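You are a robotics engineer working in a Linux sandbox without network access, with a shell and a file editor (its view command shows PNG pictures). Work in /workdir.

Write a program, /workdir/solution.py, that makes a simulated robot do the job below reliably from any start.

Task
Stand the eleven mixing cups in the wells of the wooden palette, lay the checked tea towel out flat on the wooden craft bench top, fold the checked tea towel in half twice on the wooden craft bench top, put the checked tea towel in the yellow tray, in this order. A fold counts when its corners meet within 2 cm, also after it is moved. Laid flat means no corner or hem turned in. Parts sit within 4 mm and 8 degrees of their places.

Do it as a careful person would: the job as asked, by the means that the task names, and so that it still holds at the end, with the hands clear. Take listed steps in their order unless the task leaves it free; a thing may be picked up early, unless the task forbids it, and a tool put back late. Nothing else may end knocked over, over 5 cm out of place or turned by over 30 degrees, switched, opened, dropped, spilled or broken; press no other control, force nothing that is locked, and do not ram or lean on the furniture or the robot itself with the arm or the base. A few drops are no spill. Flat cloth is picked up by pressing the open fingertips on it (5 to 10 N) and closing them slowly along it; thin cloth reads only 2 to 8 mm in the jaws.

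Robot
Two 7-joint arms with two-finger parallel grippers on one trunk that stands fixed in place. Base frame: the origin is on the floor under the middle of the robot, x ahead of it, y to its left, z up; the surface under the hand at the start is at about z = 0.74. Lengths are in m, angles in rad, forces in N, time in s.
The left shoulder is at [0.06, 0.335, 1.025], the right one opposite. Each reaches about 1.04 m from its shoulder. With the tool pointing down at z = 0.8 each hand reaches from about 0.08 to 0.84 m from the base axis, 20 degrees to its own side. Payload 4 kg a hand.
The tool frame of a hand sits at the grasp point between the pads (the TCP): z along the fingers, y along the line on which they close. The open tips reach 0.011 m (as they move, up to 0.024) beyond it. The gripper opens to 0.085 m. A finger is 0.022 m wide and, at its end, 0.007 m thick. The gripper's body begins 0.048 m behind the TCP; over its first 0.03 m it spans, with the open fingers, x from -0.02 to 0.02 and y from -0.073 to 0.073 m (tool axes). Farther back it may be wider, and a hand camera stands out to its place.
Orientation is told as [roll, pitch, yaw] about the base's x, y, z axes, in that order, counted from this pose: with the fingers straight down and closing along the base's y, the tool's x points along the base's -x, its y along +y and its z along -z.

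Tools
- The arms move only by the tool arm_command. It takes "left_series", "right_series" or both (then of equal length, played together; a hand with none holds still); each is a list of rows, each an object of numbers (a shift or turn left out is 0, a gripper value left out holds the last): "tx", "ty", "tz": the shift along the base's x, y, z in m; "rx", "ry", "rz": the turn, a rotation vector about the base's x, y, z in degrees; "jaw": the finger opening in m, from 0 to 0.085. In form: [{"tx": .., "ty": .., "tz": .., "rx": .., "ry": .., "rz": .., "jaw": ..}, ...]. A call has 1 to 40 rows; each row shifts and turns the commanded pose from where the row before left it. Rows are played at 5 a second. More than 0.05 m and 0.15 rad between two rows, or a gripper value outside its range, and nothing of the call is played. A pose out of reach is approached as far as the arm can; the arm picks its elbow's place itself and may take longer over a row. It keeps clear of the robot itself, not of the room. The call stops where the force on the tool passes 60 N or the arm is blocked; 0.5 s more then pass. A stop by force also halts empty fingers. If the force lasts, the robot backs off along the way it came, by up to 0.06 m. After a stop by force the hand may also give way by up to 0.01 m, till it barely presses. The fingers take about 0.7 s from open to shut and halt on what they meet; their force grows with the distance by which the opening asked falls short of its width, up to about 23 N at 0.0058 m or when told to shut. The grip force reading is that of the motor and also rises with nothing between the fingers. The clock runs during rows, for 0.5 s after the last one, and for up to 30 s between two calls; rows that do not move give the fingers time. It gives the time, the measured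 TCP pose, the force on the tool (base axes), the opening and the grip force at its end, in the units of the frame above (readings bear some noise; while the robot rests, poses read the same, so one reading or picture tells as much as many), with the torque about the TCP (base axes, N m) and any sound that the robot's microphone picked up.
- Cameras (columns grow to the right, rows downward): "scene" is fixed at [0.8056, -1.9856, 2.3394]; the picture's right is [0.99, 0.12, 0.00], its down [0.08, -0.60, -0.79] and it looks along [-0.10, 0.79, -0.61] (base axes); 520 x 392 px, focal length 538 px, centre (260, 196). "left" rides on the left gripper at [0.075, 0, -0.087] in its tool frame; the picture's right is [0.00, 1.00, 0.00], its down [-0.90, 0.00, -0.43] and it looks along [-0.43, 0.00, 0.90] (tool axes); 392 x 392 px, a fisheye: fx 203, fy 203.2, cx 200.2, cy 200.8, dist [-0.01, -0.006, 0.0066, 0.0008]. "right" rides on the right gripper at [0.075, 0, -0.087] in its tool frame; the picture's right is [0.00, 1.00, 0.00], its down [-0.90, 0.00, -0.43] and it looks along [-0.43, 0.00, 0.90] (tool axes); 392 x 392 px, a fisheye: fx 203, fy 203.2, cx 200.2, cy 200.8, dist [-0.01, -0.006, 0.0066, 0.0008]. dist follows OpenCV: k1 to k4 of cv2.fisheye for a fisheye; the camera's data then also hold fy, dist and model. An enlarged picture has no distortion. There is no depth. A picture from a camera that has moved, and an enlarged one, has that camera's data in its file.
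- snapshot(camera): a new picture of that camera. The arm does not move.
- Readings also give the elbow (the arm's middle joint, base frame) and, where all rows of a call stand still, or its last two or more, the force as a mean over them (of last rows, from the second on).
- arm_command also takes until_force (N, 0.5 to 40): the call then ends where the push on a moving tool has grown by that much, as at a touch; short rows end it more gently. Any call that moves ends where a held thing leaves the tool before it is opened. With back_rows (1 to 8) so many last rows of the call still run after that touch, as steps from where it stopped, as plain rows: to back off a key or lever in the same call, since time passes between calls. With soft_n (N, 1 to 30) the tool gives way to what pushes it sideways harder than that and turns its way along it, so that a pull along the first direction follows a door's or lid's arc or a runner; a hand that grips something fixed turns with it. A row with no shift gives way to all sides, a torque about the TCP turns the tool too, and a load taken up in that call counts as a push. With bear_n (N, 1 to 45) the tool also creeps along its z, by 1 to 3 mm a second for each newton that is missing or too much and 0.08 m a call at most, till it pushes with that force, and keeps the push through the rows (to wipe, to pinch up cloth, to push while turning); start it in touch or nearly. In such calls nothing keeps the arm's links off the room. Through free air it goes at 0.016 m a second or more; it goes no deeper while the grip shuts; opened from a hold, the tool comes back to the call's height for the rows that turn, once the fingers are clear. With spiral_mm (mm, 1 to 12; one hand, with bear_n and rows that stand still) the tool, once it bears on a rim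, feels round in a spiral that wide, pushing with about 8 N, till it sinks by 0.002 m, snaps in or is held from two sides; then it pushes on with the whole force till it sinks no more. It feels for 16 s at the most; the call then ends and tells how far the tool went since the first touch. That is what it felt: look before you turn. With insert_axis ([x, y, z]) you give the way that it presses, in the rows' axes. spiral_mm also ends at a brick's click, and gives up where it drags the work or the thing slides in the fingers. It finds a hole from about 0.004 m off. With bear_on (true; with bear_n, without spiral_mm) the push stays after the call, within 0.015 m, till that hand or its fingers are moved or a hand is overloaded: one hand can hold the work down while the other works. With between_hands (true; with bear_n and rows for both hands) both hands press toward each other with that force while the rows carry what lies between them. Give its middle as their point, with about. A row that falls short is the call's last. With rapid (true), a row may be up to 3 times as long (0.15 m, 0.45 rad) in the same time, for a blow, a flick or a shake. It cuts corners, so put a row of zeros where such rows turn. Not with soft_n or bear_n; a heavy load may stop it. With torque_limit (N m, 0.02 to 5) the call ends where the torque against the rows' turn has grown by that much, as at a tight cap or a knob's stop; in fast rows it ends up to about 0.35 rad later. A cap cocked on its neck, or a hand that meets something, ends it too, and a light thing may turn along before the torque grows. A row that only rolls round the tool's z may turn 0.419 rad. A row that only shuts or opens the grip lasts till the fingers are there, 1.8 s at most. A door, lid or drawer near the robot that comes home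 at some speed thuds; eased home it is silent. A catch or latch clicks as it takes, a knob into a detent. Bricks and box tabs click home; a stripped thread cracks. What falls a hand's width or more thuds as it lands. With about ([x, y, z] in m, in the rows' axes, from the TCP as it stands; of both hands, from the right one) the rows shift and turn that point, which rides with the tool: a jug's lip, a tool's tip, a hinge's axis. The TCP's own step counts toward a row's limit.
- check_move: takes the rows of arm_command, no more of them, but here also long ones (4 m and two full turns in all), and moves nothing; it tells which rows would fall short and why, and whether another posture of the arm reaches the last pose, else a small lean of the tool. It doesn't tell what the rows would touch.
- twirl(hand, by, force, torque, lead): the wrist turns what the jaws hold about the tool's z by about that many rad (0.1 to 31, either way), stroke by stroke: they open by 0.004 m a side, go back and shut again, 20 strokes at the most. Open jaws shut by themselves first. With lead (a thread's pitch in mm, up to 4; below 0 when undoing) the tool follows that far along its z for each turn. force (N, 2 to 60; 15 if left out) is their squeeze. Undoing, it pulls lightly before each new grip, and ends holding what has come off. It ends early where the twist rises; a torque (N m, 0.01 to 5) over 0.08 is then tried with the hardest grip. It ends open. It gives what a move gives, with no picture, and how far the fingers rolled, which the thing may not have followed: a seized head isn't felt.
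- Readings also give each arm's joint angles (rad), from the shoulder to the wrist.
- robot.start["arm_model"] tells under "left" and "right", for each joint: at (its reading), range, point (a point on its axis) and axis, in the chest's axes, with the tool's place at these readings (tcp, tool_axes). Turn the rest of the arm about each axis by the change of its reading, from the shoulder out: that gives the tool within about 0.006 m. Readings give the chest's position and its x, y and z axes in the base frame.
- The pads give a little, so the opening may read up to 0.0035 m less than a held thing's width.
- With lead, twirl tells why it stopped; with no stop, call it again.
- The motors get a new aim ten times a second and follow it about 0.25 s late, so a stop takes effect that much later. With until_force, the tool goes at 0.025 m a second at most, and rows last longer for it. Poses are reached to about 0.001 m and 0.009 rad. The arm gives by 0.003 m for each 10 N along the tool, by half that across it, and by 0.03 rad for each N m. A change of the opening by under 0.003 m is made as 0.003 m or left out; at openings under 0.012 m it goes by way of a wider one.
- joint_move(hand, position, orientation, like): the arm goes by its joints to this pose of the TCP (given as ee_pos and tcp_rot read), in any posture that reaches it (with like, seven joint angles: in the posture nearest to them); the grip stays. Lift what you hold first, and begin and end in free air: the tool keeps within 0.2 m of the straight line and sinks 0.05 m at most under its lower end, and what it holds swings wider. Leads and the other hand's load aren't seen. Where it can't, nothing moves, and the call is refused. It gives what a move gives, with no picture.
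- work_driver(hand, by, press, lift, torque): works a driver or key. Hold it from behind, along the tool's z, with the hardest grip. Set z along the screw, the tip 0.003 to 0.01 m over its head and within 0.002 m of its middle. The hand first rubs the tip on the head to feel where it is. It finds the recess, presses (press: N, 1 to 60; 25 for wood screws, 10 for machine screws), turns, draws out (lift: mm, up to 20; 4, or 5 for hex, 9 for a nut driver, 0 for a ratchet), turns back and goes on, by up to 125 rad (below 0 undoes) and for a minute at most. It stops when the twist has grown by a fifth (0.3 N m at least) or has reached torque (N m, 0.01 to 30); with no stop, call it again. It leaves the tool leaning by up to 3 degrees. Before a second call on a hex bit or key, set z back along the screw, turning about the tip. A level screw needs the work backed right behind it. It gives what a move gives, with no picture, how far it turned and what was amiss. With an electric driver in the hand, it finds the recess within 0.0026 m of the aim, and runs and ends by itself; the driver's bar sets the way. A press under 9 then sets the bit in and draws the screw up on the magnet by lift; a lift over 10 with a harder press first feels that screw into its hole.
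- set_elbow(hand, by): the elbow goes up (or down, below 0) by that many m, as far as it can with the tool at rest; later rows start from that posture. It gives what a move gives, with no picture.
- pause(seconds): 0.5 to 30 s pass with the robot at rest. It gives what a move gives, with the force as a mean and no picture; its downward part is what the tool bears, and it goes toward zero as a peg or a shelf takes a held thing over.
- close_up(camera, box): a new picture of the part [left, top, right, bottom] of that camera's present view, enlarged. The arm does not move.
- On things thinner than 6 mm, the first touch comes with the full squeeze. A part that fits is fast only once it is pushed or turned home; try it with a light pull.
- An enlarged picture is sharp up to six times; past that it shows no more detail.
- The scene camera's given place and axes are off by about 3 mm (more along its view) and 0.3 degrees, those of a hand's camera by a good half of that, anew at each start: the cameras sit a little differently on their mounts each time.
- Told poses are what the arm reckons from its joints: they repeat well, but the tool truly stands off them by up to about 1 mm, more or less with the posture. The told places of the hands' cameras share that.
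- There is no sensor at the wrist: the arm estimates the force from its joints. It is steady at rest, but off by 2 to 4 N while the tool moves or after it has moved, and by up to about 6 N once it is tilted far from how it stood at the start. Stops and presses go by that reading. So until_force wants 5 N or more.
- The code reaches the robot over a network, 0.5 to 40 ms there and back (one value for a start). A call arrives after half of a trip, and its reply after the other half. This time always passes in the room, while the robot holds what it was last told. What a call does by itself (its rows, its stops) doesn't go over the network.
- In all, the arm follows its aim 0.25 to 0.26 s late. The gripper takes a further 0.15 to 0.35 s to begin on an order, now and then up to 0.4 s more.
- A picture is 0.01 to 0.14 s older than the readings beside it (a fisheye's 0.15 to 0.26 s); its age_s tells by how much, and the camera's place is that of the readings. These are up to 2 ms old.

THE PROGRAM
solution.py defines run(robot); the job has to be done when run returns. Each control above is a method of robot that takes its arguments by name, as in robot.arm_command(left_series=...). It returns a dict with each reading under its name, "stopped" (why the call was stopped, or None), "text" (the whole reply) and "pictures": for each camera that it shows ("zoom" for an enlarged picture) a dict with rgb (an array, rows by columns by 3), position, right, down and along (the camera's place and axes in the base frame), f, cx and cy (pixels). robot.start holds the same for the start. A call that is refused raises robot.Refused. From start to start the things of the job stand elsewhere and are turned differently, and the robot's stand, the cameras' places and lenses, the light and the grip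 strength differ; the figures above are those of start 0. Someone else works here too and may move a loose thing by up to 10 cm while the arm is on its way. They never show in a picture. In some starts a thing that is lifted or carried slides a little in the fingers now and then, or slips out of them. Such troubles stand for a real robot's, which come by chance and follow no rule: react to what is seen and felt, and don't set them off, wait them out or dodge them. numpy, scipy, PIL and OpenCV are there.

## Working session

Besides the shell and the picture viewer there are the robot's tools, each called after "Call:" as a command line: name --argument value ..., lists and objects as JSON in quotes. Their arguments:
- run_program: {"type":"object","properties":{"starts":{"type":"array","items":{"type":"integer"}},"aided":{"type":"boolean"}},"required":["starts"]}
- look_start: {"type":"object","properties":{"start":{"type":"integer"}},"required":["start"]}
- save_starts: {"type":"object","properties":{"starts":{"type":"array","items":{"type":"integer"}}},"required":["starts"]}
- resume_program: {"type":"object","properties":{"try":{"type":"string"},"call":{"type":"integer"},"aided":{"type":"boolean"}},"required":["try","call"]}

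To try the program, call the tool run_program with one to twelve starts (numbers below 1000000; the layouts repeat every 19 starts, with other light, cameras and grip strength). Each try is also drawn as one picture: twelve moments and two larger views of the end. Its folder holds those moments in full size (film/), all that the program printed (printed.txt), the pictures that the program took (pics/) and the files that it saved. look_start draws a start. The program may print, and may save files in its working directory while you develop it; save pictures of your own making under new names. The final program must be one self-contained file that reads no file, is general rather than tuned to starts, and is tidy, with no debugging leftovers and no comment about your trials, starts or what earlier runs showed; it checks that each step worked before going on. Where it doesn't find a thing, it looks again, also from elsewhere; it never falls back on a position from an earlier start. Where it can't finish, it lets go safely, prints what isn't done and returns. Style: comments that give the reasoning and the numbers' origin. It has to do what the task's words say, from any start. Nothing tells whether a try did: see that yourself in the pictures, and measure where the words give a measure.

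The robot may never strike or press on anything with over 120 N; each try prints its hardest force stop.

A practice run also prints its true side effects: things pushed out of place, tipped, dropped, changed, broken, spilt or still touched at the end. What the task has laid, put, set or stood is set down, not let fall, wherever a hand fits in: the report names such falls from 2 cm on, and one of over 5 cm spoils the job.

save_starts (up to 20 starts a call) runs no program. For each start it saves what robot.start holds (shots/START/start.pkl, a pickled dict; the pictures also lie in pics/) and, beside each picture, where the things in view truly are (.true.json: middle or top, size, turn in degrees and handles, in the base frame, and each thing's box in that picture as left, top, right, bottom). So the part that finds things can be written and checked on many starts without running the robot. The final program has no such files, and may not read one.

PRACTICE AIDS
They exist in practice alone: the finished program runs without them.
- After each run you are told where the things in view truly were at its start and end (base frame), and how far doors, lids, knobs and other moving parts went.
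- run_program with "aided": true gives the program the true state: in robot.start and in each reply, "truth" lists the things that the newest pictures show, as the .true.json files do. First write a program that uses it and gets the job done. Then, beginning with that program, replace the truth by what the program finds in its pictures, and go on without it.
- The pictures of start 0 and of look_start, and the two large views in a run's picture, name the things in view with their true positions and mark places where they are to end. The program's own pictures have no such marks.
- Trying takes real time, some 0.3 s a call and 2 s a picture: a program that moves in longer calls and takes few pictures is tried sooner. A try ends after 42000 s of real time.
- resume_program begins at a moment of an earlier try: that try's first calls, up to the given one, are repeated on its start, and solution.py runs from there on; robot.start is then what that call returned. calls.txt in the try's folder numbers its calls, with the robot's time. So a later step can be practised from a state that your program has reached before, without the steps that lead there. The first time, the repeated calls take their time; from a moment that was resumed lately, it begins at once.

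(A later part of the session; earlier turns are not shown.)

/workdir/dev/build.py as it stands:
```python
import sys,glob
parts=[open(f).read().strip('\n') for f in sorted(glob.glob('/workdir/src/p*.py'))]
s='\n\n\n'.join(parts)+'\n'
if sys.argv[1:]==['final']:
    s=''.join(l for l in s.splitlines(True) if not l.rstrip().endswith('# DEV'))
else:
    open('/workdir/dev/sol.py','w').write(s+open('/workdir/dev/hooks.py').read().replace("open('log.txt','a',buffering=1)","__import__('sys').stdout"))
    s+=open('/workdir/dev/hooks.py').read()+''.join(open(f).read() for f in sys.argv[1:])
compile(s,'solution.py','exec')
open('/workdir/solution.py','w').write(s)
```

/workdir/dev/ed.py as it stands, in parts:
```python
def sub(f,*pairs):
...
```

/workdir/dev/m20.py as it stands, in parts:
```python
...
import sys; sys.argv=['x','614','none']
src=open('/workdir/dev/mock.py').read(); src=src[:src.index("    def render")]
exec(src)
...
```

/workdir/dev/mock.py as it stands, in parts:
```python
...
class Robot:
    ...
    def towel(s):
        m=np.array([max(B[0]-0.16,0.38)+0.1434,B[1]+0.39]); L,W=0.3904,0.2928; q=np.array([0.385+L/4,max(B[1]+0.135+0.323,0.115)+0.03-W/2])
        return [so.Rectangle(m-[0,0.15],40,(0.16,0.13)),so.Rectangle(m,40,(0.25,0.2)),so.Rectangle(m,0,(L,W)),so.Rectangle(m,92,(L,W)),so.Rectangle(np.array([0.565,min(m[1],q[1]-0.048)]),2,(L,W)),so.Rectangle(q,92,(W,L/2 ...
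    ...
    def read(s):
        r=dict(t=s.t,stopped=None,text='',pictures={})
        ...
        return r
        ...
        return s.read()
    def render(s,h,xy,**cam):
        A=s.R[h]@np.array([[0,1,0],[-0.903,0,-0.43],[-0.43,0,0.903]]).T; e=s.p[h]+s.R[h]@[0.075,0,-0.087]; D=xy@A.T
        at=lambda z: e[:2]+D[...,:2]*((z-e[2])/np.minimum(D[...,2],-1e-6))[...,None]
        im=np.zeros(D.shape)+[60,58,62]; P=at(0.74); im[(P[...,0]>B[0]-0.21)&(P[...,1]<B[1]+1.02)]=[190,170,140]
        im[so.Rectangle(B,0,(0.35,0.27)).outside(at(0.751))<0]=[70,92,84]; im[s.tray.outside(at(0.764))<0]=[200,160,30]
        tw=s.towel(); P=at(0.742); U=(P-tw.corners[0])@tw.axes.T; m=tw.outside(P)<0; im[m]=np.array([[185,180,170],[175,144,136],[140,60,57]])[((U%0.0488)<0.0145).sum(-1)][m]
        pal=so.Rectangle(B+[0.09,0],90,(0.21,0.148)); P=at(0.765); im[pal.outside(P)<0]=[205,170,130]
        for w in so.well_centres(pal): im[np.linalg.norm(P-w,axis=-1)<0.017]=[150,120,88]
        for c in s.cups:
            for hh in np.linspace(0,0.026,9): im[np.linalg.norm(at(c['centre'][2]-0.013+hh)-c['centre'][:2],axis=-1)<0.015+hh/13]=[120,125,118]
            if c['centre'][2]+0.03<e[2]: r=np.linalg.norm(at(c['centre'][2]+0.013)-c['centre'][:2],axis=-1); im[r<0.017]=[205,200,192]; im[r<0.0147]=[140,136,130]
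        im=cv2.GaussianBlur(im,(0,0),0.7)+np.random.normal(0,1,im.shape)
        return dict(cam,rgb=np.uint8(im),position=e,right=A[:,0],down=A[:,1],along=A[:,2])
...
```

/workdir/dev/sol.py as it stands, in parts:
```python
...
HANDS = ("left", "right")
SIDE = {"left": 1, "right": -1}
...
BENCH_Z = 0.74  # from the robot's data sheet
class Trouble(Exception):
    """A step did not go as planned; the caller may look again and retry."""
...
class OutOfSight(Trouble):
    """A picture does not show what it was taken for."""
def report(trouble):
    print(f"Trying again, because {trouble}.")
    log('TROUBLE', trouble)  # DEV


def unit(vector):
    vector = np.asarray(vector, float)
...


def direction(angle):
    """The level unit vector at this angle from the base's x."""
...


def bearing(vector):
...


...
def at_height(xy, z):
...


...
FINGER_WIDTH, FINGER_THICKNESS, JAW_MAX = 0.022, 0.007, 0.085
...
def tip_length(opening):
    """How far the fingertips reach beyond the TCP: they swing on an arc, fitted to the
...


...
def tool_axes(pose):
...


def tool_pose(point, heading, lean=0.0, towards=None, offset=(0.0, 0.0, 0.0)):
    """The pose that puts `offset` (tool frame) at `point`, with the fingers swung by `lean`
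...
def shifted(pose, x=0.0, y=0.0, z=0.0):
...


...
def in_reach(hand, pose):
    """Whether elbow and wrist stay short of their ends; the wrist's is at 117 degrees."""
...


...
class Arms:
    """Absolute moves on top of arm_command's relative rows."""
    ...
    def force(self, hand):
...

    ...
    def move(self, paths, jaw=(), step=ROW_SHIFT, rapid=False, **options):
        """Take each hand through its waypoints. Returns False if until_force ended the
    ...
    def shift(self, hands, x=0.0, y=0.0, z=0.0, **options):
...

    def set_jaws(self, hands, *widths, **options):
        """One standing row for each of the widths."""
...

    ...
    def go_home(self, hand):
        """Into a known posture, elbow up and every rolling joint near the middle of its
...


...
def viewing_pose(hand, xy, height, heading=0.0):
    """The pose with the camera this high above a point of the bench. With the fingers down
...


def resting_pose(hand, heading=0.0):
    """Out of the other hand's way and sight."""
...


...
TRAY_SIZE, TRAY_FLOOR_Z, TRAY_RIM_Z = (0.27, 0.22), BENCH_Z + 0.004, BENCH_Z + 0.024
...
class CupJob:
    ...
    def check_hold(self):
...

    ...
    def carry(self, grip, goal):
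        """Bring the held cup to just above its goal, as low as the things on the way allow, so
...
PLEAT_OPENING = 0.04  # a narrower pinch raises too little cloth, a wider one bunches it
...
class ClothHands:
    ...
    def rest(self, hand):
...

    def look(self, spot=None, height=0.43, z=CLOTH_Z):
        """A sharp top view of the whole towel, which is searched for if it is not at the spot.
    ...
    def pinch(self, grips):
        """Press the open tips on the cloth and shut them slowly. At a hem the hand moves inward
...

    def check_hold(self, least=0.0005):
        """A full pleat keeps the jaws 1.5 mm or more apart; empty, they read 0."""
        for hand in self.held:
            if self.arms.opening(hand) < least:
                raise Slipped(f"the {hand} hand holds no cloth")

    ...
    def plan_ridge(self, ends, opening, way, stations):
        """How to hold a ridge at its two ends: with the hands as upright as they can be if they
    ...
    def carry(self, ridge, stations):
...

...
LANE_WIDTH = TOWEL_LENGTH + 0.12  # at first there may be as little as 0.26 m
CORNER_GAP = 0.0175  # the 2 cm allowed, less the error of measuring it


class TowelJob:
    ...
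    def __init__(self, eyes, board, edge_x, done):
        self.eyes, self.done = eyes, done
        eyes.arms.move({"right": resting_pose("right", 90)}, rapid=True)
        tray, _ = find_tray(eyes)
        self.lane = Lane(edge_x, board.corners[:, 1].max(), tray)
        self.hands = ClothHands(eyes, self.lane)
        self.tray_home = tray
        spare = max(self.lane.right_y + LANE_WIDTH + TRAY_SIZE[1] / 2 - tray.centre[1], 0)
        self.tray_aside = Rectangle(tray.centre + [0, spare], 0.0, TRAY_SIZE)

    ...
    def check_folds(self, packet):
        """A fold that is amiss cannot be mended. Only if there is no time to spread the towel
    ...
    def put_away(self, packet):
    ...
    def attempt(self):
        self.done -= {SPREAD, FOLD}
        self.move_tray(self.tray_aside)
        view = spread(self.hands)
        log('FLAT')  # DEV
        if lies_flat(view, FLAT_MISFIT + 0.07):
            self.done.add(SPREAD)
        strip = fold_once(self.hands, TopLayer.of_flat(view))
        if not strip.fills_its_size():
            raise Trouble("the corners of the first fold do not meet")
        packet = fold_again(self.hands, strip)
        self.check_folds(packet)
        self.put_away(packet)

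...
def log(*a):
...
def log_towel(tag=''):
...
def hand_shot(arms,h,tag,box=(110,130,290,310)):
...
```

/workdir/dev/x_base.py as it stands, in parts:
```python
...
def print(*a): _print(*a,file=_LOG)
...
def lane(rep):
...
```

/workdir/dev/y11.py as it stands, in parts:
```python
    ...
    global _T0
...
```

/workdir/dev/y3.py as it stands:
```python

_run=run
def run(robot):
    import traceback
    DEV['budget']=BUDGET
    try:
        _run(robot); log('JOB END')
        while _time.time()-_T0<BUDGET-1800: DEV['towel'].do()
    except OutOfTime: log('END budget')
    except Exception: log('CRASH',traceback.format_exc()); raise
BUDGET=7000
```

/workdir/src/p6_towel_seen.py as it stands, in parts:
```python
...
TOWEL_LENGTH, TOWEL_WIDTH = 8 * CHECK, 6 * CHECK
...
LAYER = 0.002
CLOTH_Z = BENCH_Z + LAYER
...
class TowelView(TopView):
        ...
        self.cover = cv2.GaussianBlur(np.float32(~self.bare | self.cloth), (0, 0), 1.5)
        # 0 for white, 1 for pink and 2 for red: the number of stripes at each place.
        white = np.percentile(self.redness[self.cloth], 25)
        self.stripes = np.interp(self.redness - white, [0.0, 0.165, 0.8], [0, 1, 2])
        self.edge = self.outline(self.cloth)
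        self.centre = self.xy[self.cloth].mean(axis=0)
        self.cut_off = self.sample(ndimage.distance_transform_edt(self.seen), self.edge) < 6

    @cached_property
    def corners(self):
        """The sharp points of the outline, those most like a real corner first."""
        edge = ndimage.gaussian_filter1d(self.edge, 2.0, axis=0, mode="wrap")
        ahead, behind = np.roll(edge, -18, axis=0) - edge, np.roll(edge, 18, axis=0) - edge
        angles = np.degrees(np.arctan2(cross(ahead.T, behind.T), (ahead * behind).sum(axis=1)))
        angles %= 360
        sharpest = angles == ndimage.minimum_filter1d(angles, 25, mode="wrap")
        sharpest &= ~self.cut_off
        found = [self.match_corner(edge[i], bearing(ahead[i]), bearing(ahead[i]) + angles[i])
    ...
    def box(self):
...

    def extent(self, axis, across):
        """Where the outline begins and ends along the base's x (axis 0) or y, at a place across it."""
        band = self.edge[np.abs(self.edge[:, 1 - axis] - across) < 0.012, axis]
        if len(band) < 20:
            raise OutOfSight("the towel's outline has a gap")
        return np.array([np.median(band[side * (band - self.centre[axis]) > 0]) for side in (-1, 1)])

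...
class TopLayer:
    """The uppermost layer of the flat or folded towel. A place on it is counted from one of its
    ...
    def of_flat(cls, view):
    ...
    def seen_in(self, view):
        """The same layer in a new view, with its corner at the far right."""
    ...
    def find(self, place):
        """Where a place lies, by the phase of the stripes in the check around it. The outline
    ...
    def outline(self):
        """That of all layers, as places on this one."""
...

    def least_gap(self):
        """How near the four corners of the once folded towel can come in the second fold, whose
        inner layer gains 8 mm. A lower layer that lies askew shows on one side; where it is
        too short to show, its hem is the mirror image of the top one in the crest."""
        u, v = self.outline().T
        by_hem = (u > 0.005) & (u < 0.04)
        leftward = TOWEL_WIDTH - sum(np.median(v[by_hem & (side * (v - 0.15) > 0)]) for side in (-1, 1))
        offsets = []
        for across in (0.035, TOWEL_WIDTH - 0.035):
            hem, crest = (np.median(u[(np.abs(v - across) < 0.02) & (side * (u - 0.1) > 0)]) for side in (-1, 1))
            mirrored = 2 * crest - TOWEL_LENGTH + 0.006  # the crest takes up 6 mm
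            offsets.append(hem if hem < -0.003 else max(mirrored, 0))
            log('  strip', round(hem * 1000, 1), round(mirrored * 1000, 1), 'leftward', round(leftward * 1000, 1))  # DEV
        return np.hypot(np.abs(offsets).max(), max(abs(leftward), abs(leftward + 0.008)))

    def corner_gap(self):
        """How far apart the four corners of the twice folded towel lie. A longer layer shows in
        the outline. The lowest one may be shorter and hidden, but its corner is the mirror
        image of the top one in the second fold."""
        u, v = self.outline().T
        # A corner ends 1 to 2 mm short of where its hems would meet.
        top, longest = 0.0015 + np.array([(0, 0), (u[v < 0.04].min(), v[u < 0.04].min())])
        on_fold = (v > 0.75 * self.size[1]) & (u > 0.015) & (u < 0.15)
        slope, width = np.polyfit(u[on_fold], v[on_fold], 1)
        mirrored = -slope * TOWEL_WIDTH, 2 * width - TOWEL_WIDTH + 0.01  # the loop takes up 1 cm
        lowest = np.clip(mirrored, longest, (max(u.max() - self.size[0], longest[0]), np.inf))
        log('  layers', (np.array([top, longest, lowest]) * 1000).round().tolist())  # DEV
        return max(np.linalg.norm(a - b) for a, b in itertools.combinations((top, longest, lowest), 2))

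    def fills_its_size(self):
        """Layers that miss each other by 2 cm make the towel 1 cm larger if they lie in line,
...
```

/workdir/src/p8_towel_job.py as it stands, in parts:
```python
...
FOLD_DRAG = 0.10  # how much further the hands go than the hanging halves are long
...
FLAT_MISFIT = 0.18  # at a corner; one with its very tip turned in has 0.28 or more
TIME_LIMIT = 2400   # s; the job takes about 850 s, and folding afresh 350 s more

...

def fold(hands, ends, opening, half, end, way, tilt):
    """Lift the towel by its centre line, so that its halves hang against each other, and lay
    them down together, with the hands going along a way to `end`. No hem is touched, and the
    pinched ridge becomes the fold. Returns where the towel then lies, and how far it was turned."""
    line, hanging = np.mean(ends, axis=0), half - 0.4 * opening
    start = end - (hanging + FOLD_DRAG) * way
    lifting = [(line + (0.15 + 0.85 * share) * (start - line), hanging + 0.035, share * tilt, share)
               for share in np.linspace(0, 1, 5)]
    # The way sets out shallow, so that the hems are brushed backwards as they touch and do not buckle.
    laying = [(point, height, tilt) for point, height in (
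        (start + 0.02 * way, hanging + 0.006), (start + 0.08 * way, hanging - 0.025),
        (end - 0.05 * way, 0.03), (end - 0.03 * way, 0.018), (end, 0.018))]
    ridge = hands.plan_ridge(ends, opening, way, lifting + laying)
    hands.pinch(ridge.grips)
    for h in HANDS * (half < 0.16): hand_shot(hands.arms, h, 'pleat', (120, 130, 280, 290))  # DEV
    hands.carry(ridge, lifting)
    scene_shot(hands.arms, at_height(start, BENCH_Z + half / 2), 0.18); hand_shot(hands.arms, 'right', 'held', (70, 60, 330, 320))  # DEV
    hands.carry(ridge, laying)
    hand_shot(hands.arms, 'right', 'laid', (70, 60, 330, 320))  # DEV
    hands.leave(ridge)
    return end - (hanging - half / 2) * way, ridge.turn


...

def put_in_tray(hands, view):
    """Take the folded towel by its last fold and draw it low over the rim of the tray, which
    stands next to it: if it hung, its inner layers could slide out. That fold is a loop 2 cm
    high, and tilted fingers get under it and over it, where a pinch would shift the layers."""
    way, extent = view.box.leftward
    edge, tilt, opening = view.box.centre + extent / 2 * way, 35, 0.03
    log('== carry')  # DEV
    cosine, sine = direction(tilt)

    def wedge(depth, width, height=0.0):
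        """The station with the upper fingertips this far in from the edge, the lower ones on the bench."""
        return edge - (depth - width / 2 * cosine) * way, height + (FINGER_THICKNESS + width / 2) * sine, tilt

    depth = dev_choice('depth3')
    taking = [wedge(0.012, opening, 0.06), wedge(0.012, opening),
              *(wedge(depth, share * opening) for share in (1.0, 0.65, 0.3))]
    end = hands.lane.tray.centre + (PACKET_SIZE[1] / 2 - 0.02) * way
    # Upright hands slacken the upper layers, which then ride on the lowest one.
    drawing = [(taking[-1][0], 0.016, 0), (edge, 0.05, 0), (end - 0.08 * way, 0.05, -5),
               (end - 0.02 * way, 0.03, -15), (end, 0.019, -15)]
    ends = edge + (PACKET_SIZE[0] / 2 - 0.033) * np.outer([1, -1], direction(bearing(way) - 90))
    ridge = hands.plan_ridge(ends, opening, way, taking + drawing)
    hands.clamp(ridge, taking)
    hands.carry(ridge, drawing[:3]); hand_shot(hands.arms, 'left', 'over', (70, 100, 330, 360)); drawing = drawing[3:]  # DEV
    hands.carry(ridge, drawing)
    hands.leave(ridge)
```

View /workdir/view/m.jpg

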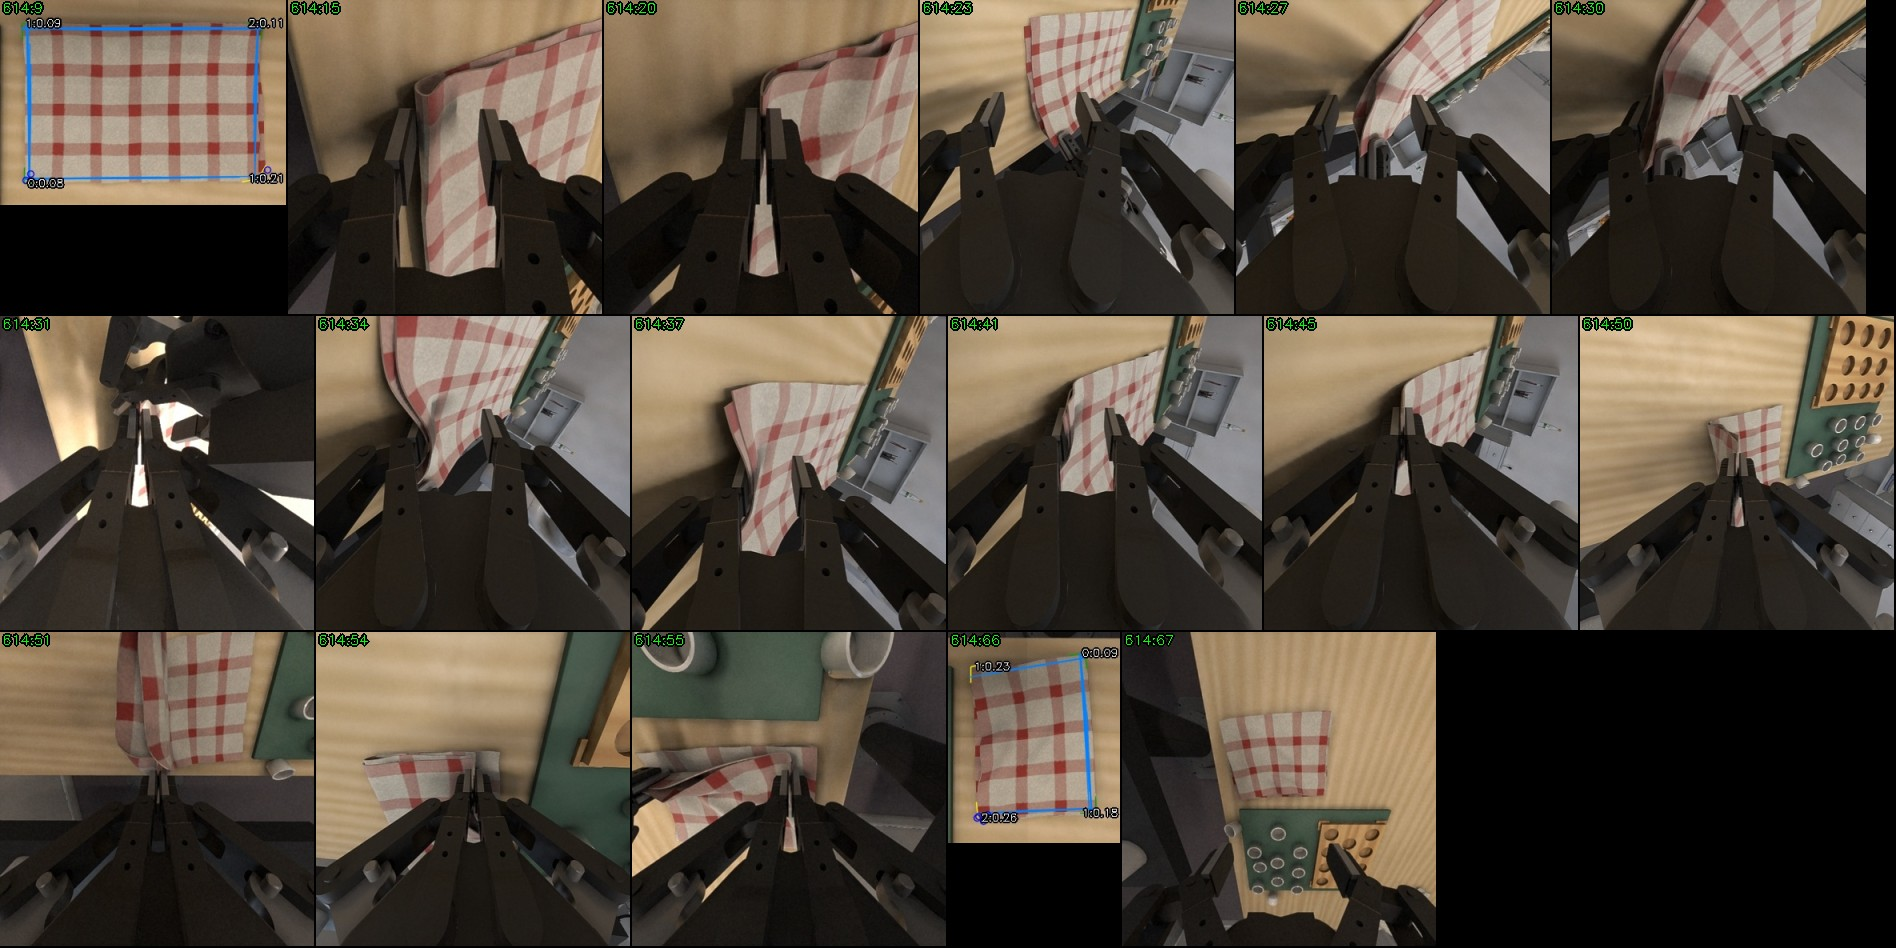

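```bash
cd /workdir && cat dev/ed.py && cat > /tmp/ed1.py <<'EOF'
import sys; sys.path.insert(0,'/workdir/dev')
from ed import sub
import re
# ---- p6
p='/workdir/src/p6_towel_seen.py'; s=open(p).read()
a=s.index("    def extent(self, axis, across):"); b=s.index("    @cached_property\n    def outer_corners")
s=s[:a]+'''    def square_corner(self, *signs):
        """Where two sides meet if the towel lies square to the base; the signs of x and y tell
        which corner. The sides are taken 3 cm from it, because its tip may be round."""
        inner = max(self.box.corners, key=lambda corner: corner @ signs) - 0.03 * np.array(signs)
        offsets = (self.edge - inner) * signs
        bands = [self.edge[(offsets[:, axis] > 0) & (np.abs(offsets[:, 1 - axis]) < 0.012), axis]
                 for axis in (0, 1)]
        if min(map(len, bands)) < 10:
            raise OutOfSight("a corner of the towel does not show")
        return np.array([np.median(band) for band in bands])

'''+s[b:]
a=s.index("    def least_gap(self):"); b=s.index("    def corner_gap(self):")
s=s[:a]+'''    def least_gap(self):
        """How near the four corners of the once folded towel can come in the second fold, whose
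        inner layer gains 8 mm. A lower layer that lies askew or is longer shows in the outline."""
        u, v = self.outline().T
        by_hem = (u > 0.005) & (u < 0.04)
        sides = [np.median(v[by_hem & (side * (v - TOWEL_WIDTH / 2) > 0)]) for side in (-1, 1)]
        leftward = TOWEL_WIDTH - sum(sides)
        longer = max(-np.median(u[(np.abs(v - across) < 0.02) & (u < 0.1)])
                     for across in (0.035, TOWEL_WIDTH - 0.035))
        log('  strip longer', round(longer * 1000, 1), 'leftward', round(leftward * 1000, 1))  # DEV
        return np.hypot(longer, max(abs(leftward), abs(leftward + 0.008)))

'''+s[b:]
open(p,'w').write(s)
# ---- p7
sub('p7','''    def check_hold(self, least=0.0005):
        """A full pleat keeps the jaws 1.5 mm or more apart; empty, they read 0."""
        for hand in self.held:''','''    def check_hold(self, least=0.0005, hands=None):
        """Two layers keep the jaws 1.5 mm or more apart; empty, they read 0."""
        for hand in hands or self.held:''')
# ---- p8
p='/workdir/src/p8_towel_job.py'; s=open(p).read()
a=s.index("def fold(hands, ends, opening"); b=s.index("def put_in_tray(")
s=s[:a]+'''def strip_place(lane):
    """Where the middle of the first fold belongs: clear of the bench's edge and the board, and
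    no further to the right than the left hand can bring the corners in the second fold."""
    return np.array([max(lane.edge_x + 0.035, 0.385), max(lane.right_y + 0.033 + TOWEL_WIDTH / 2, -0.04)])


def fold_once(hands, sheet):
    """Lift the towel by its short centre line, so that its halves hang against each other, and
    lay them down together towards the robot. No hem is touched, and the pinched ridge becomes
    the fold. Returns the strip's top layer."""
    ends = np.array([sheet.find((TOWEL_LENGTH / 2, across)) for across in (0.04, TOWEL_WIDTH - 0.04)])
    way, hanging = direction(180), TOWEL_LENGTH / 2 - 0.4 * PLEAT_OPENING
    end = strip_place(hands.lane) - 0.017 * way  # the ridge tips forwards by that much
    start = end - (hanging + FOLD_DRAG) * way
    log('== fold 1', round(sheet.view.box.angle), (1000 * (ends - sheet.view.box.centre) @ sheet.axes[0]).round())  # DEV
    # It is turned square where both arms have reach to spare.
    line, turning = ends.mean(axis=0), end - 0.12 * way
    lifting = [(line + (0.15 + 0.85 * share) * (turning - line), hanging + 0.035, 0, share)
               for share in np.linspace(0, 1, 5)] + [(start, hanging + 0.035, 10)]
    # The way sets out shallow, so that the hems are brushed backwards as they touch and do not buckle.
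    laying = [(start + 0.02 * way, hanging + 0.006, 10), (start + 0.08 * way, hanging - 0.025, 10),
              (end - 0.05 * way, 0.03), (end - 0.03 * way, 0.018), (end, 0.018)]
    ridge = hands.plan_ridge(ends, PLEAT_OPENING, way, lifting + laying)
    hands.pinch(ridge.grips)
    hands.carry(ridge, lifting)
    hands.carry(ridge, laying)
    hands.leave(ridge)
    # The far half lies on top. Counted from its other end, a hem's pattern is reversed.
    senses = [np.sign(direction(bearing(axis) + ridge.turn) @ (-1, 1)) for axis in sheet.axes]
    return replace(sheet, stripes=sheet.stripes * senses, size=sheet.size / (2, 1))


def slanted(point, height, heading, lean, towards, opening=0.0):
    """The pose whose fingers lean towards a bearing, with the tip of the one on the left of the
    heading at a point, and its lowest edge at a height over the bench."""
    axes = tool_axes(tool_pose(np.zeros(3), heading, lean, towards))
    edge = np.abs(axes[2, :2]) @ (FINGER_WIDTH / 2, FINGER_THICKNESS)
    tip = (0.0, -opening / 2, tip_length(opening))
    return tool_pose(at_height(point, BENCH_Z + height + edge), heading, lean, towards, tip)


class PageTurn:
    """The second fold. A pinch from above would shift the two layers against each other, so the
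    hands take the strip's left edge by its faces and turn it over like a page."""

    def __init__(self, hands, view):
        self.hands, self.arms = hands, hands.arms
        self.near_left, self.far_left = view.square_corner(-1, 1), view.square_corner(1, 1)
        self.grips = {"left": self.far_left + (-0.026, -0.034), "right": self.near_left + (0.028, -0.024)}
        # The grips' mirror images, less what the cloth gains as it falls out of the jaws.
        self.goals = {"left": view.square_corner(1, -1) + (-0.032, 0.039),
                      "right": view.square_corner(-1, -1) + (0.014, 0.024)}
        log('== fold 2', self.near_left, self.far_left, view.square_corner(-1, -1), view.square_corner(1, -1))  # DEV

    def raised(self, height):
        """The right hand's pose with the near left corner off the bench."""
        return slanted(self.grips["right"] - (0.008, 0), height, 90, 35, 0)

    def take_loop(self):
        """The first fold is a loop 1 cm high, so that one slanting finger gets under it."""
        arms, opening = self.arms, 0.03

        def wedge(back, width, height=0.0005):
            lower_tip = self.grips["right"] - (back + width * direction(35)[0], 0)
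            return slanted(lower_tip, height, 90, 35, 0, width)

        waiting = slanted(self.near_left + (0.12, 0.06), 0.07, 20, 40, -90, 0.06)
        arms.move({"left": waiting, "right": wedge(0.016, opening, 0.06)},
                  jaw={"left": 0.06, "right": opening}, rapid=True)
        arms.move({"right": [wedge(0.016, opening), wedge(0, opening)]}, step=0.008)
        for width in (0.6 * opening, 0.2 * opening):  # the lower finger stays on the bench
            arms.move({"right": wedge(0, width + 0.0024)}, jaw=width)
        arms.set_jaws(["right"], 0, 0)
        arms.move({"right": self.raised(0.041)}, step=0.012)
        log('  loop', arms.opening('right')); hand_shot(arms, 'left', 'lift', (100, 130, 340, 370))  # DEV
        self.hands.check_hold(0.0013, ["right"])

    def take_corners(self):
        """Only right below the other hand is the edge off the bench. There the left hand puts a
        finger in, and with that finger's low side ahead it ploughs along to the far corners."""
        arms, grip = self.arms, self.grips["left"]
        inside = self.near_left + (0.025, -0.034)
        entry = [slanted(inside + shift, height, 42, 45, -95, 0.06) for shift, height in (
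            ((0.03, 0.074), 0.03), ((0.004, 0.046), 0.002), ((0.0, 0.0), 0.002))]
        arms.move({"left": entry[:2]}, step=0.02)
        arms.move({"left": entry[2]}, step=0.01)
        hand_shot(arms, 'left', 'in', (90, 130, 330, 370)); log('  in', arms.force('left'), arms.force('right'))  # DEV
        first = inside + 0.055 * unit(grip - inside)
        arms.move({"left": slanted(first, 0.002, 15, 50, -90, 0.045), "right": self.raised(0.024)},
                  jaw={"left": [0.055, 0.05, 0.045]}, step=0.008)
        arms.move({"left": [slanted(grip - (back, 0), 0.002, heading, 50, -90, 0.03)
                            for back, heading in ((0.034, 10), (0.0, 0))]},
                  jaw=[0.04, 0.035, 0.03], step=0.008)
        hand_shot(arms, 'left', 'end', (90, 130, 330, 370))  # DEV
        widths = np.linspace(0.03, 0, 5)
        arms.move({"left": [slanted(grip, 0.002, 0, 50, -90, width) for width in widths]}, jaw=widths[1:])
        arms.set_jaws(["left"], 0)
        hand_shot(arms, 'left', 'shut', (90, 130, 330, 370)); log('  corners', [arms.opening(h) for h in HANDS]); log_towel()  # DEV
        self.hands.check_hold(0.0013, HANDS)

    def turn_over(self):
        """The arc stays well under the page's width, or it would pull the lower half along. The
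        right hand rolls round with the fold, and the left one ends as far over as it reaches."""
        def on_arc(hand, share):
            return self.grips[hand] + share * (self.goals[hand] - self.grips[hand])

        paths = {hand: [] for hand in HANDS}
        for share, height, left_lean, right_lean, right_heading in (
                (0.12, 0.045, 42, 25, 55), (0.5, 0.10, 20, 5, 0), (0.85, 0.055, 3, 5, -63), (1, 0.011, -5, 5, -90)):
            poses = [slanted(on_arc("left", share), height, 0, left_lean + more, -90) for more in range(0, 25, 5)]
            paths["left"].append(next((pose for pose in poses if in_reach("left", pose)), poses[-1]))
            paths["right"].append(slanted(on_arc("right", share), height + 0.005, right_heading, right_lean, 0))
        self.arms.move(paths, step=0.016)
        hand_shot(self.arms, 'left', 'over', (60, 80, 340, 360)); log('  over', [self.arms.opening(h) for h in HANDS], [self.arms.force(h) for h in HANDS]); log_towel()  # DEV

    def leave(self):
        """Each hand is drawn off outwards, which lays down the cloth that stood in its jaws."""
        arms = self.arms
        arms.set_jaws(HANDS, 0.016)
        arms.move({hand: [shifted(arms.aim[hand], *out * direction(way), up)
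                          for out, up in ((reach, 0.012), (reach + 0.005, 0.1))]
                   for hand, way, reach in (("left", -90, 0.03), ("right", 180, 0.035))}, step=0.012)
        arms.shift(["left"], y=0.15, z=0.1)
        self.hands.rest("left")

    def back_out(self):
        """After a miss, each hand draws its fingers out the way they point, the left one first."""
        arms = self.arms
        for hand in HANDS:
            back = shifted(arms.aim[hand], *-0.06 * tool_axes(arms.aim[hand])[:, 2])
            arms.move({hand: [shifted(arms.aim[hand], z=0.006)] * 4 + [back]},
                      jaw=max(arms.opening(hand), 0.016), step=0.01)
            arms.shift([hand], y=0.1 * (hand == "left"), z=0.06)
        self.hands.rest("left")


def fold_again(hands, strip):
    """Check the first fold and make the second. Returns the packet's top layer."""
    middle = strip_place(hands.lane) + (TOWEL_LENGTH / 4, 0)
    for _ in range(3):
        strip = strip.seen_in(hands.look(middle, 0.33, CLOTH_Z + LAYER))
        if not strip.fills_its_size() or strip.least_gap() > CORNER_GAP:
            raise Trouble("the corners of the first fold do not meet")
        if np.linalg.norm(strip.view.centre - middle) > 0.03 or abs(strip.axes[1, 0]) > 0.14:
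            raise Trouble("the once folded towel is out of its place")
        turn = PageTurn(hands, strip.view)
        try:
            turn.take_loop()
            turn.take_corners()
            turn.turn_over()
        except Trouble as trouble:
            report(trouble)
            turn.back_out()
            continue
        turn.leave()
        # The corner that is now on top is the one diagonally opposite to the strip's.
        packet = replace(strip, stripes=-strip.stripes, size=strip.size / (1, 2))
        return packet.seen_in(hands.look(middle - (0, TOWEL_WIDTH / 4), 0.3, CLOTH_Z + 3 * LAYER))
    raise Trouble("the hands do not get hold of the folded edge")


'''+s[b:]
s=s.replace('''TIME_LIMIT = 2400 ''','''CORNER_GAP = 0.0175  # the 2 cm allowed, less the error of measuring it
TIME_LIMIT = 2400 ''')
open(p,'w').write(s)
sub('p9','''CORNER_GAP = 0.0175  # the 2 cm allowed, less the error of measuring it
''','',
'''        spare = max(self.lane.right_y + LANE_WIDTH + TRAY_SIZE[1] / 2 - tray.centre[1], 0)
''','''        # In the second fold the slanting left hand needs 0.14 m beside the towel.
        left_y = max(self.lane.right_y + LANE_WIDTH, strip_place(self.lane)[1] + TOWEL_WIDTH / 2 + 0.14)
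        spare = max(left_y + TRAY_SIZE[1] / 2 - tray.centre[1], 0)
''','''        strip = fold_once(self.hands, TopLayer.of_flat(view))
        if not strip.fills_its_size():
            raise Trouble("the corners of the first fold do not meet")
        packet = fold_again(self.hands, strip)
''','''        packet = fold_again(self.hands, fold_once(self.hands, TopLayer.of_flat(view)))
''')
EOF
python3 /tmp/ed1.py && python3 dev/build.py dev/y3.py && echo ok
```

```text
def sub(f,*pairs):
    import glob
    f=glob.glob('/workdir/src/'+f+'*')[0] if not f.startswith('dev') else '/workdir/'+f; s=open(f).read()
    for a,b in zip(pairs[::2],pairs[1::2]):
        if isinstance(a,tuple):
            assert s.count(a[0])==1,(f,a[0],s.count(a[0])); i=s.index(a[0]); j=s.index(a[1],i+1) if a[1] else len(s); s=s[:i]+b+s[j:]
        else:
            assert s.count(a)==1,(f,a,s.count(a)); s=s.replace(a,b)
    open(f,'w').write(s)
ok
```

```bash
cd /workdir && cat > dev/e22.py <<'EOF'
def experiment(job):
    hands = job.hands
    packet = fold_again(hands, fold_once(hands, TopLayer.of_flat(hands.look())))
    job.check_folds(packet)
    job.put_away(packet)
    log('END', job.done)
EOF
cat >> dev/hooks.py <<'EOF'
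EOF
python3 dev/build.py dev/y11.py dev/e22.py
cat > dev/m22.py <<'EOF'
# kinematic check of PageTurn, without vision
import sys; Y=float(sys.argv[1]); X=float(sys.argv[2]); sys.argv=['x','614','none']
src=open('/workdir/dev/mock.py').read(); src=src[:src.index("    def render")]
exec(src)
r=Robot(); r.snapshot=lambda camera: dict(stopped=None,pictures={}); 
so.hand_shot=lambda *a,**k:None
arms=so.Arms(r)
for h in so.HANDS: arms.go_home(h)
class H: pass
hands=H(); hands.arms=arms; hands.rest=lambda h: arms.move({h:so.resting_pose(h,-90*so.SIDE[h])},rapid=True); hands.held={}; hands.check_hold=lambda *a:None
arms.move({'right':so.viewing_pose('right',(X+0.1,Y),0.33,90),'left':so.resting_pose('left',-90)},rapid=True)
v=H(); v.square_corner=lambda a,b: np.array([X+0.1+0.1*a,Y+0.148*b])
t=so.PageTurn(hands,v)
for f in ('take_loop','take_corners','turn_over','leave'): print('==',f); getattr(t,f)()
print('== back_out'); t.take_loop(); t.take_corners(); print('...'); t.back_out()
EOF
KIN=1 python3 dev/m22.py -0.04 0.385 | cut -c1-200; KIN=1 python3 dev/m22.py -0.06 0.41 | sed -n '/turn_over/,/back_out/p'| cut -c1-200
```

```text
3 clear 0.274 | l [0.42  0.34  1.006] span,q5,q6,q6,q7,ely [0.51 0.02 1.24 1.39 1.58 0.34] | r [ 0.485 -0.115  0.959] span,q5,q6,q6,q7,ely [ 0.55  0.17  1.22  1.38  0.95 -0.29]
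== take_loop
4 clear 0.107 | l [0.515 0.143 0.831] span,q5,q6,q6,q7,ely [0.48 0.9  0.89 1.21 1.49 0.36] | r [0.385 0.084 0.812] span,q5,q6,q6,q7,ely [ 0.54  1.    0.6   1.16  0.91 -0.07]
5 clear 0.107 | r [0.401 0.084 0.753] span,q5,q6,q6,q7,ely [ 0.44  1.12  0.47  0.59  0.72 -0.03]
6 clear 0.104 | r [0.405 0.084 0.75 ] span,q5,q6,q6,q7,ely [ 0.45  1.13  0.46  0.46  0.69 -0.03]
7 clear 0.100 | r [0.41  0.084 0.747] span,q5,q6,q6,q7,ely [ 0.45  1.14  0.45  0.45  0.7  -0.02]
8 clear 0.100 | r [0.41  0.084 0.747] span,q5,q6,q6,q7,ely [ 0.45  1.14  0.45  0.45  0.7  -0.02]
9 clear 0.099 | r [0.405 0.084 0.785] span,q5,q6,q6,q7,ely [ 0.45  1.12  0.47  0.54  0.67 -0.03]
== take_corners
10 clear 0.017 | l [0.434 0.1   0.762] span,q5,q6,q6,q7,ely [0.45 1.17 0.76 0.89 0.37 0.37]
11 clear -0.008 | l [0.43  0.054 0.762] span,q5,q6,q6,q7,ely [0.4  1.27 0.69 0.74 0.37 0.36]
12 clear -0.003 | l [0.471 0.058 0.765] span,q5,q6,q6,q7,ely [0.41 1.27 0.69 0.69 0.91 0.39] | r [0.405 0.084 0.768] span,q5,q6,q6,q7,ely [ 0.45  1.09  0.5   0.53  0.64 -0.04]
13 clear 0.031 | l [0.559 0.064 0.758] span,q5,q6,q6,q7,ely [0.5  1.25 0.7  0.81 0.9  0.39]
14 clear 0.111 | l [0.559 0.074 0.747] span,q5,q6,q6,q7,ely [0.5  1.06 0.81 0.82 0.92 0.38]
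15 clear 0.114 | l [0.559 0.074 0.747] span,q5,q6,q6,q7,ely [0.5  1.06 0.82 0.82 0.92 0.38]
== turn_over
16 clear 0.019 | l [ 0.553 -0.149  0.751] span,q5,q6,q6,q7,ely [0.71 1.05 0.77 1.43 0.88 0.37] | r [ 0.399 -0.164  0.756] span,q5,q6,q6,q7,ely [ 0.46  1.04  0.34  0.75  1.75 -0.05]
== leave
17 clear 0.019 | l [ 0.553 -0.149  0.751] span,q5,q6,q6,q7,ely [0.71 0.36 1.43 1.43 0.68 0.02] | r [ 0.399 -0.164  0.756] span,q5,q6,q6,q7,ely [ 0.36  0.31  0.34  0.34  1.75 -0.19]
18 clear 0.022 | l [ 0.532 -0.161  0.844] span,q5,q6,q6,q7,ely [0.72 0.36 1.47 1.61 0.73 0.02] | r [ 0.359 -0.164  0.856] span,q5,q6,q6,q7,ely [ 0.36  0.31  0.32  0.63  1.94 -0.19]
19 clear 0.043 | l [ 0.532 -0.011  0.944] span,q5,q6,q6,q7,ely [0.71 0.33 1.47 1.55 0.66 0.11]
20 clear 0.161 | l [0.42  0.34  1.006] span,q5,q6,q6,q7,ely [0.63 0.23 1.22 1.41 1.66 0.32]
== back_out
21 clear 0.113 | l [0.515 0.143 0.831] span,q5,q6,q6,q7,ely [0.48 1.1  1.05 1.23 1.61 0.32] | r [0.385 0.084 0.812] span,q5,q6,q6,q7,ely [ 0.44  1.01  0.42  0.61  1.88 -0.07]
22 clear 0.107 | r [0.401 0.084 0.753] span,q5,q6,q6,q7,ely [ 0.44  1.13  0.48  0.6   0.73 -0.03]
23 clear 0.104 | r [0.405 0.084 0.75 ] span,q5,q6,q6,q7,ely [ 0.45  1.14  0.47  0.47  0.7  -0.03]
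24 clear 0.100 | r [0.41  0.084 0.747] span,q5,q6,q6,q7,ely [ 0.45  1.15  0.46  0.46  0.71 -0.02]
25 clear 0.100 | r [0.41  0.084 0.747] span,q5,q6,q6,q7,ely [ 0.45  1.15  0.46  0.46  0.71 -0.02]
26 clear 0.099 | r [0.405 0.084 0.785] span,q5,q6,q6,q7,ely [ 0.45  1.13  0.48  0.54  0.68 -0.03]
27 clear 0.017 | l [0.434 0.1   0.762] span,q5,q6,q6,q7,ely [0.45 1.34 1.03 1.12 0.5  0.29]
28 clear -0.008 | l [0.43  0.054 0.762] span,q5,q6,q6,q7,ely [0.4  1.42 0.98 1.02 0.47 0.27]
29 clear -0.003 | l [0.471 0.058 0.765] span,q5,q6,q6,q7,ely [0.41 1.46 0.99 1.03 1.   0.28] | r [0.405 0.084 0.768] span,q5,q6,q6,q7,ely [ 0.45  1.11  0.51  0.54  0.65 -0.04]
30 clear 0.031 | l [0.559 0.064 0.758] span,q5,q6,q6,q7,ely [0.5  1.45 1.03 1.09 1.02 0.28]
31 clear 0.111 | l [0.559 0.074 0.747] span,q5,q6,q6,q7,ely [0.5  1.34 1.09 1.1  1.05 0.29]
32 clear 0.114 | l [0.559 0.074 0.747] span,q5,q6,q6,q7,ely [0.5  1.34 1.1  1.1  1.05 0.29]
...
33 clear 0.113 | l [0.559 0.12  0.786] span,q5,q6,q6,q7,ely [0.5  1.33 1.1  1.18 1.04 0.31]
34 clear 0.144 | l [0.559 0.22  0.846] span,q5,q6,q6,q7,ely [0.52 1.19 1.24 1.38 1.   0.36]
35 clear 0.171 | r [0.371 0.084 0.817] span,q5,q6,q6,q7,ely [ 0.45  1.09  0.52  0.64  0.63 -0.04]
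36 clear 0.171 | r [0.371 0.084 0.877] span,q5,q6,q6,q7,ely [ 0.45  0.94  0.7   0.76  0.47 -0.1 ]
37 clear 0.159 | l [0.42  0.34  1.006] span,q5,q6,q6,q7,ely [0.51 1.04 1.18 1.35 1.67 0.36]
== turn_over
16 clear 0.031 | l [ 0.578 -0.169  0.751] span,q5,q6,q6,q7,ely [0.71 1.02 0.8  1.32 0.79 0.36] | r [ 0.424 -0.184  0.756] span,q5,q6,q6,q7,ely [ 0.46  1.06  0.37  0.76  1.65 -0.05]
== leave
17 clear 0.056 | l [ 0.578 -0.169  0.751] span,q5,q6,q6,q7,ely [0.71 0.43 1.28 1.28 0.59 0.04] | r [ 0.424 -0.184  0.756] span,q5,q6,q6,q7,ely [ 0.37  0.33  0.37  0.37  1.65 -0.2 ]
18 clear 0.058 | l [ 0.563 -0.189  0.846] span,q5,q6,q6,q7,ely [0.72 0.43 1.31 1.5  0.68 0.04] | r [ 0.384 -0.184  0.856] span,q5,q6,q6,q7,ely [ 0.37  0.33  0.34  0.64  1.83 -0.2 ]
19 clear 0.080 | l [ 0.563 -0.039  0.946] span,q5,q6,q6,q7,ely [0.71 0.41 1.4  1.45 0.62 0.13]
20 clear 0.167 | l [0.42  0.34  1.006] span,q5,q6,q6,q7,ely [0.64 0.32 1.22 1.36 1.65 0.32]
== back_out
```

```bash
cd /workdir && cat > /tmp/ed2.py <<'EOF'
import sys; sys.path.insert(0,'/workdir/dev')
from ed import sub
sub('p8',('''        arms.move({hand: [shifted(arms.aim[hand], *out * direction(way), up)''','''        arms.shift(["left"], y=0.15'''),
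'''        left = arms.aim["left"] + (0, 0, 0, 0, -6, 0)  # it leans, being at the end of its reach
        arms.move({"left": [shifted(left, y=-0.028, z=0.012), shifted(left, y=-0.033, z=0.1)],
                   "right": [shifted(arms.aim["right"], x=-0.035, z=0.012),
                             shifted(arms.aim["right"], x=-0.04, z=0.1)]}, step=0.012)
''')
EOF
python3 /tmp/ed2.py; python3 dev/build.py dev/y11.py dev/e22.py; KIN=1 python3 dev/m22.py -0.04 0.385 | sed -n '/turn_over/,/back_out/p'| cut -c1-200
```

```text
== turn_over
16 clear 0.019 | l [ 0.553 -0.149  0.751] span,q5,q6,q6,q7,ely [0.71 1.05 0.77 1.43 0.88 0.37] | r [ 0.399 -0.164  0.756] span,q5,q6,q6,q7,ely [ 0.46  1.04  0.34  0.75  1.75 -0.05]
== leave
17 clear 0.019 | l [ 0.553 -0.149  0.751] span,q5,q6,q6,q7,ely [0.71 0.36 1.43 1.43 0.68 0.02] | r [ 0.399 -0.164  0.756] span,q5,q6,q6,q7,ely [ 0.36  0.31  0.34  0.34  1.75 -0.19]
18 clear 0.026 | l [ 0.548 -0.179  0.849] span,q5,q6,q6,q7,ely [0.72 0.4  1.37 1.55 0.7  0.04] | r [ 0.359 -0.164  0.856] span,q5,q6,q6,q7,ely [ 0.36  0.31  0.32  0.63  1.94 -0.19]
19 clear 0.063 | l [ 0.548 -0.029  0.949] span,q5,q6,q6,q7,ely [0.71 0.38 1.44 1.49 0.64 0.12]
20 clear 0.166 | l [0.42  0.34  1.006] span,q5,q6,q6,q7,ely [0.63 0.28 1.23 1.39 1.66 0.32]
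== back_out
```

Call:
resume_program --try "070_start614" --call 105 --aided true

```text
start 614: the program ran to its end; ended at 321 s after 122 calls; force stops 0; side effects: none; picture: runs/073_start614/film.png
truly, at the start (base frame, m): mixing cup middle [0.37, -0.241, 0.758], turned -164.0 degrees; mixing cup middle [0.418, -0.297, 0.764], turned -90.0 degrees; mixing cup middle [0.429, -0.344, 0.764], turned -93.0 degrees; mixing cup middle [0.418, -0.429, 0.764], turned -90.0 degrees; mixing cup middle [0.476, -0.244, 0.764], turned -93.0 degrees; mixing cup middle [0.474, -0.33, 0.764], turned -90.0 degrees; mixing cup middle [0.474, -0.396, 0.764], turned -90.0 degrees; mixing cup middle [0.459, -0.493, 0.756], turned 177.0 degrees; mixing cup middle [0.53, -0.297, 0.764], turned -90.0 degrees; mixing cup middle [0.53, -0.363, 0.764], turned -90.0 degrees; mixing cup middle [0.53, -0.429, 0.764], turned -90.0 degrees; checked tea towel middle [0.577, -0.058, 0.756], its own corners [[0.531, -0.104, 0.741], [0.517, 0.024, 0.741], [0.614, 0.053, 0.741], [0.62, -0.137, 0.741]], 29% lying open; towel tray top [0.552, 0.28, 0.744], turned -86.0 degrees; cup board middle [0.56, -0.33, 0.748], turned -90.0 degrees; wooden palette middle [0.65, -0.33, 0.758], turned -90.0 degrees; yellow tray middle [0.552, 0.28, 0.752], turned -86.0 degrees
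truly, at the end (base frame, m): mixing cup middle [0.37, -0.241, 0.758], turned -164.0 degrees; mixing cup middle [0.418, -0.297, 0.764], turned -90.0 degrees; mixing cup middle [0.429, -0.344, 0.764], turned -93.0 degrees; mixing cup middle [0.418, -0.429, 0.764], turned -90.0 degrees; mixing cup middle [0.476, -0.244, 0.764], turned -93.0 degrees; mixing cup middle [0.474, -0.33, 0.764], turned -90.0 degrees; mixing cup middle [0.474, -0.396, 0.764], turned -90.0 degrees; mixing cup middle [0.459, -0.493, 0.756], turned 177.0 degrees; mixing cup middle [0.53, -0.297, 0.764], turned -90.0 degrees; mixing cup middle [0.53, -0.363, 0.764], turned -90.0 degrees; mixing cup middle [0.53, -0.429, 0.764], turned -90.0 degrees; checked tea towel middle [0.558, 0.285, 0.748], its own corners [[0.661, 0.239, 0.751], [0.662, 0.239, 0.749], [0.67, 0.235, 0.748], [0.661, 0.237, 0.746]], 27% lying open; wooden craft bench top top [0.745, -0.005, 0.74], turned -90.0 degrees; towel tray top [0.557, 0.28, 0.744], turned -86.0 degrees; yellow tray middle [0.557, 0.28, 0.752], turned -86.0 degrees; cup board middle [0.56, -0.33, 0.748], turned -90.0 degrees
```

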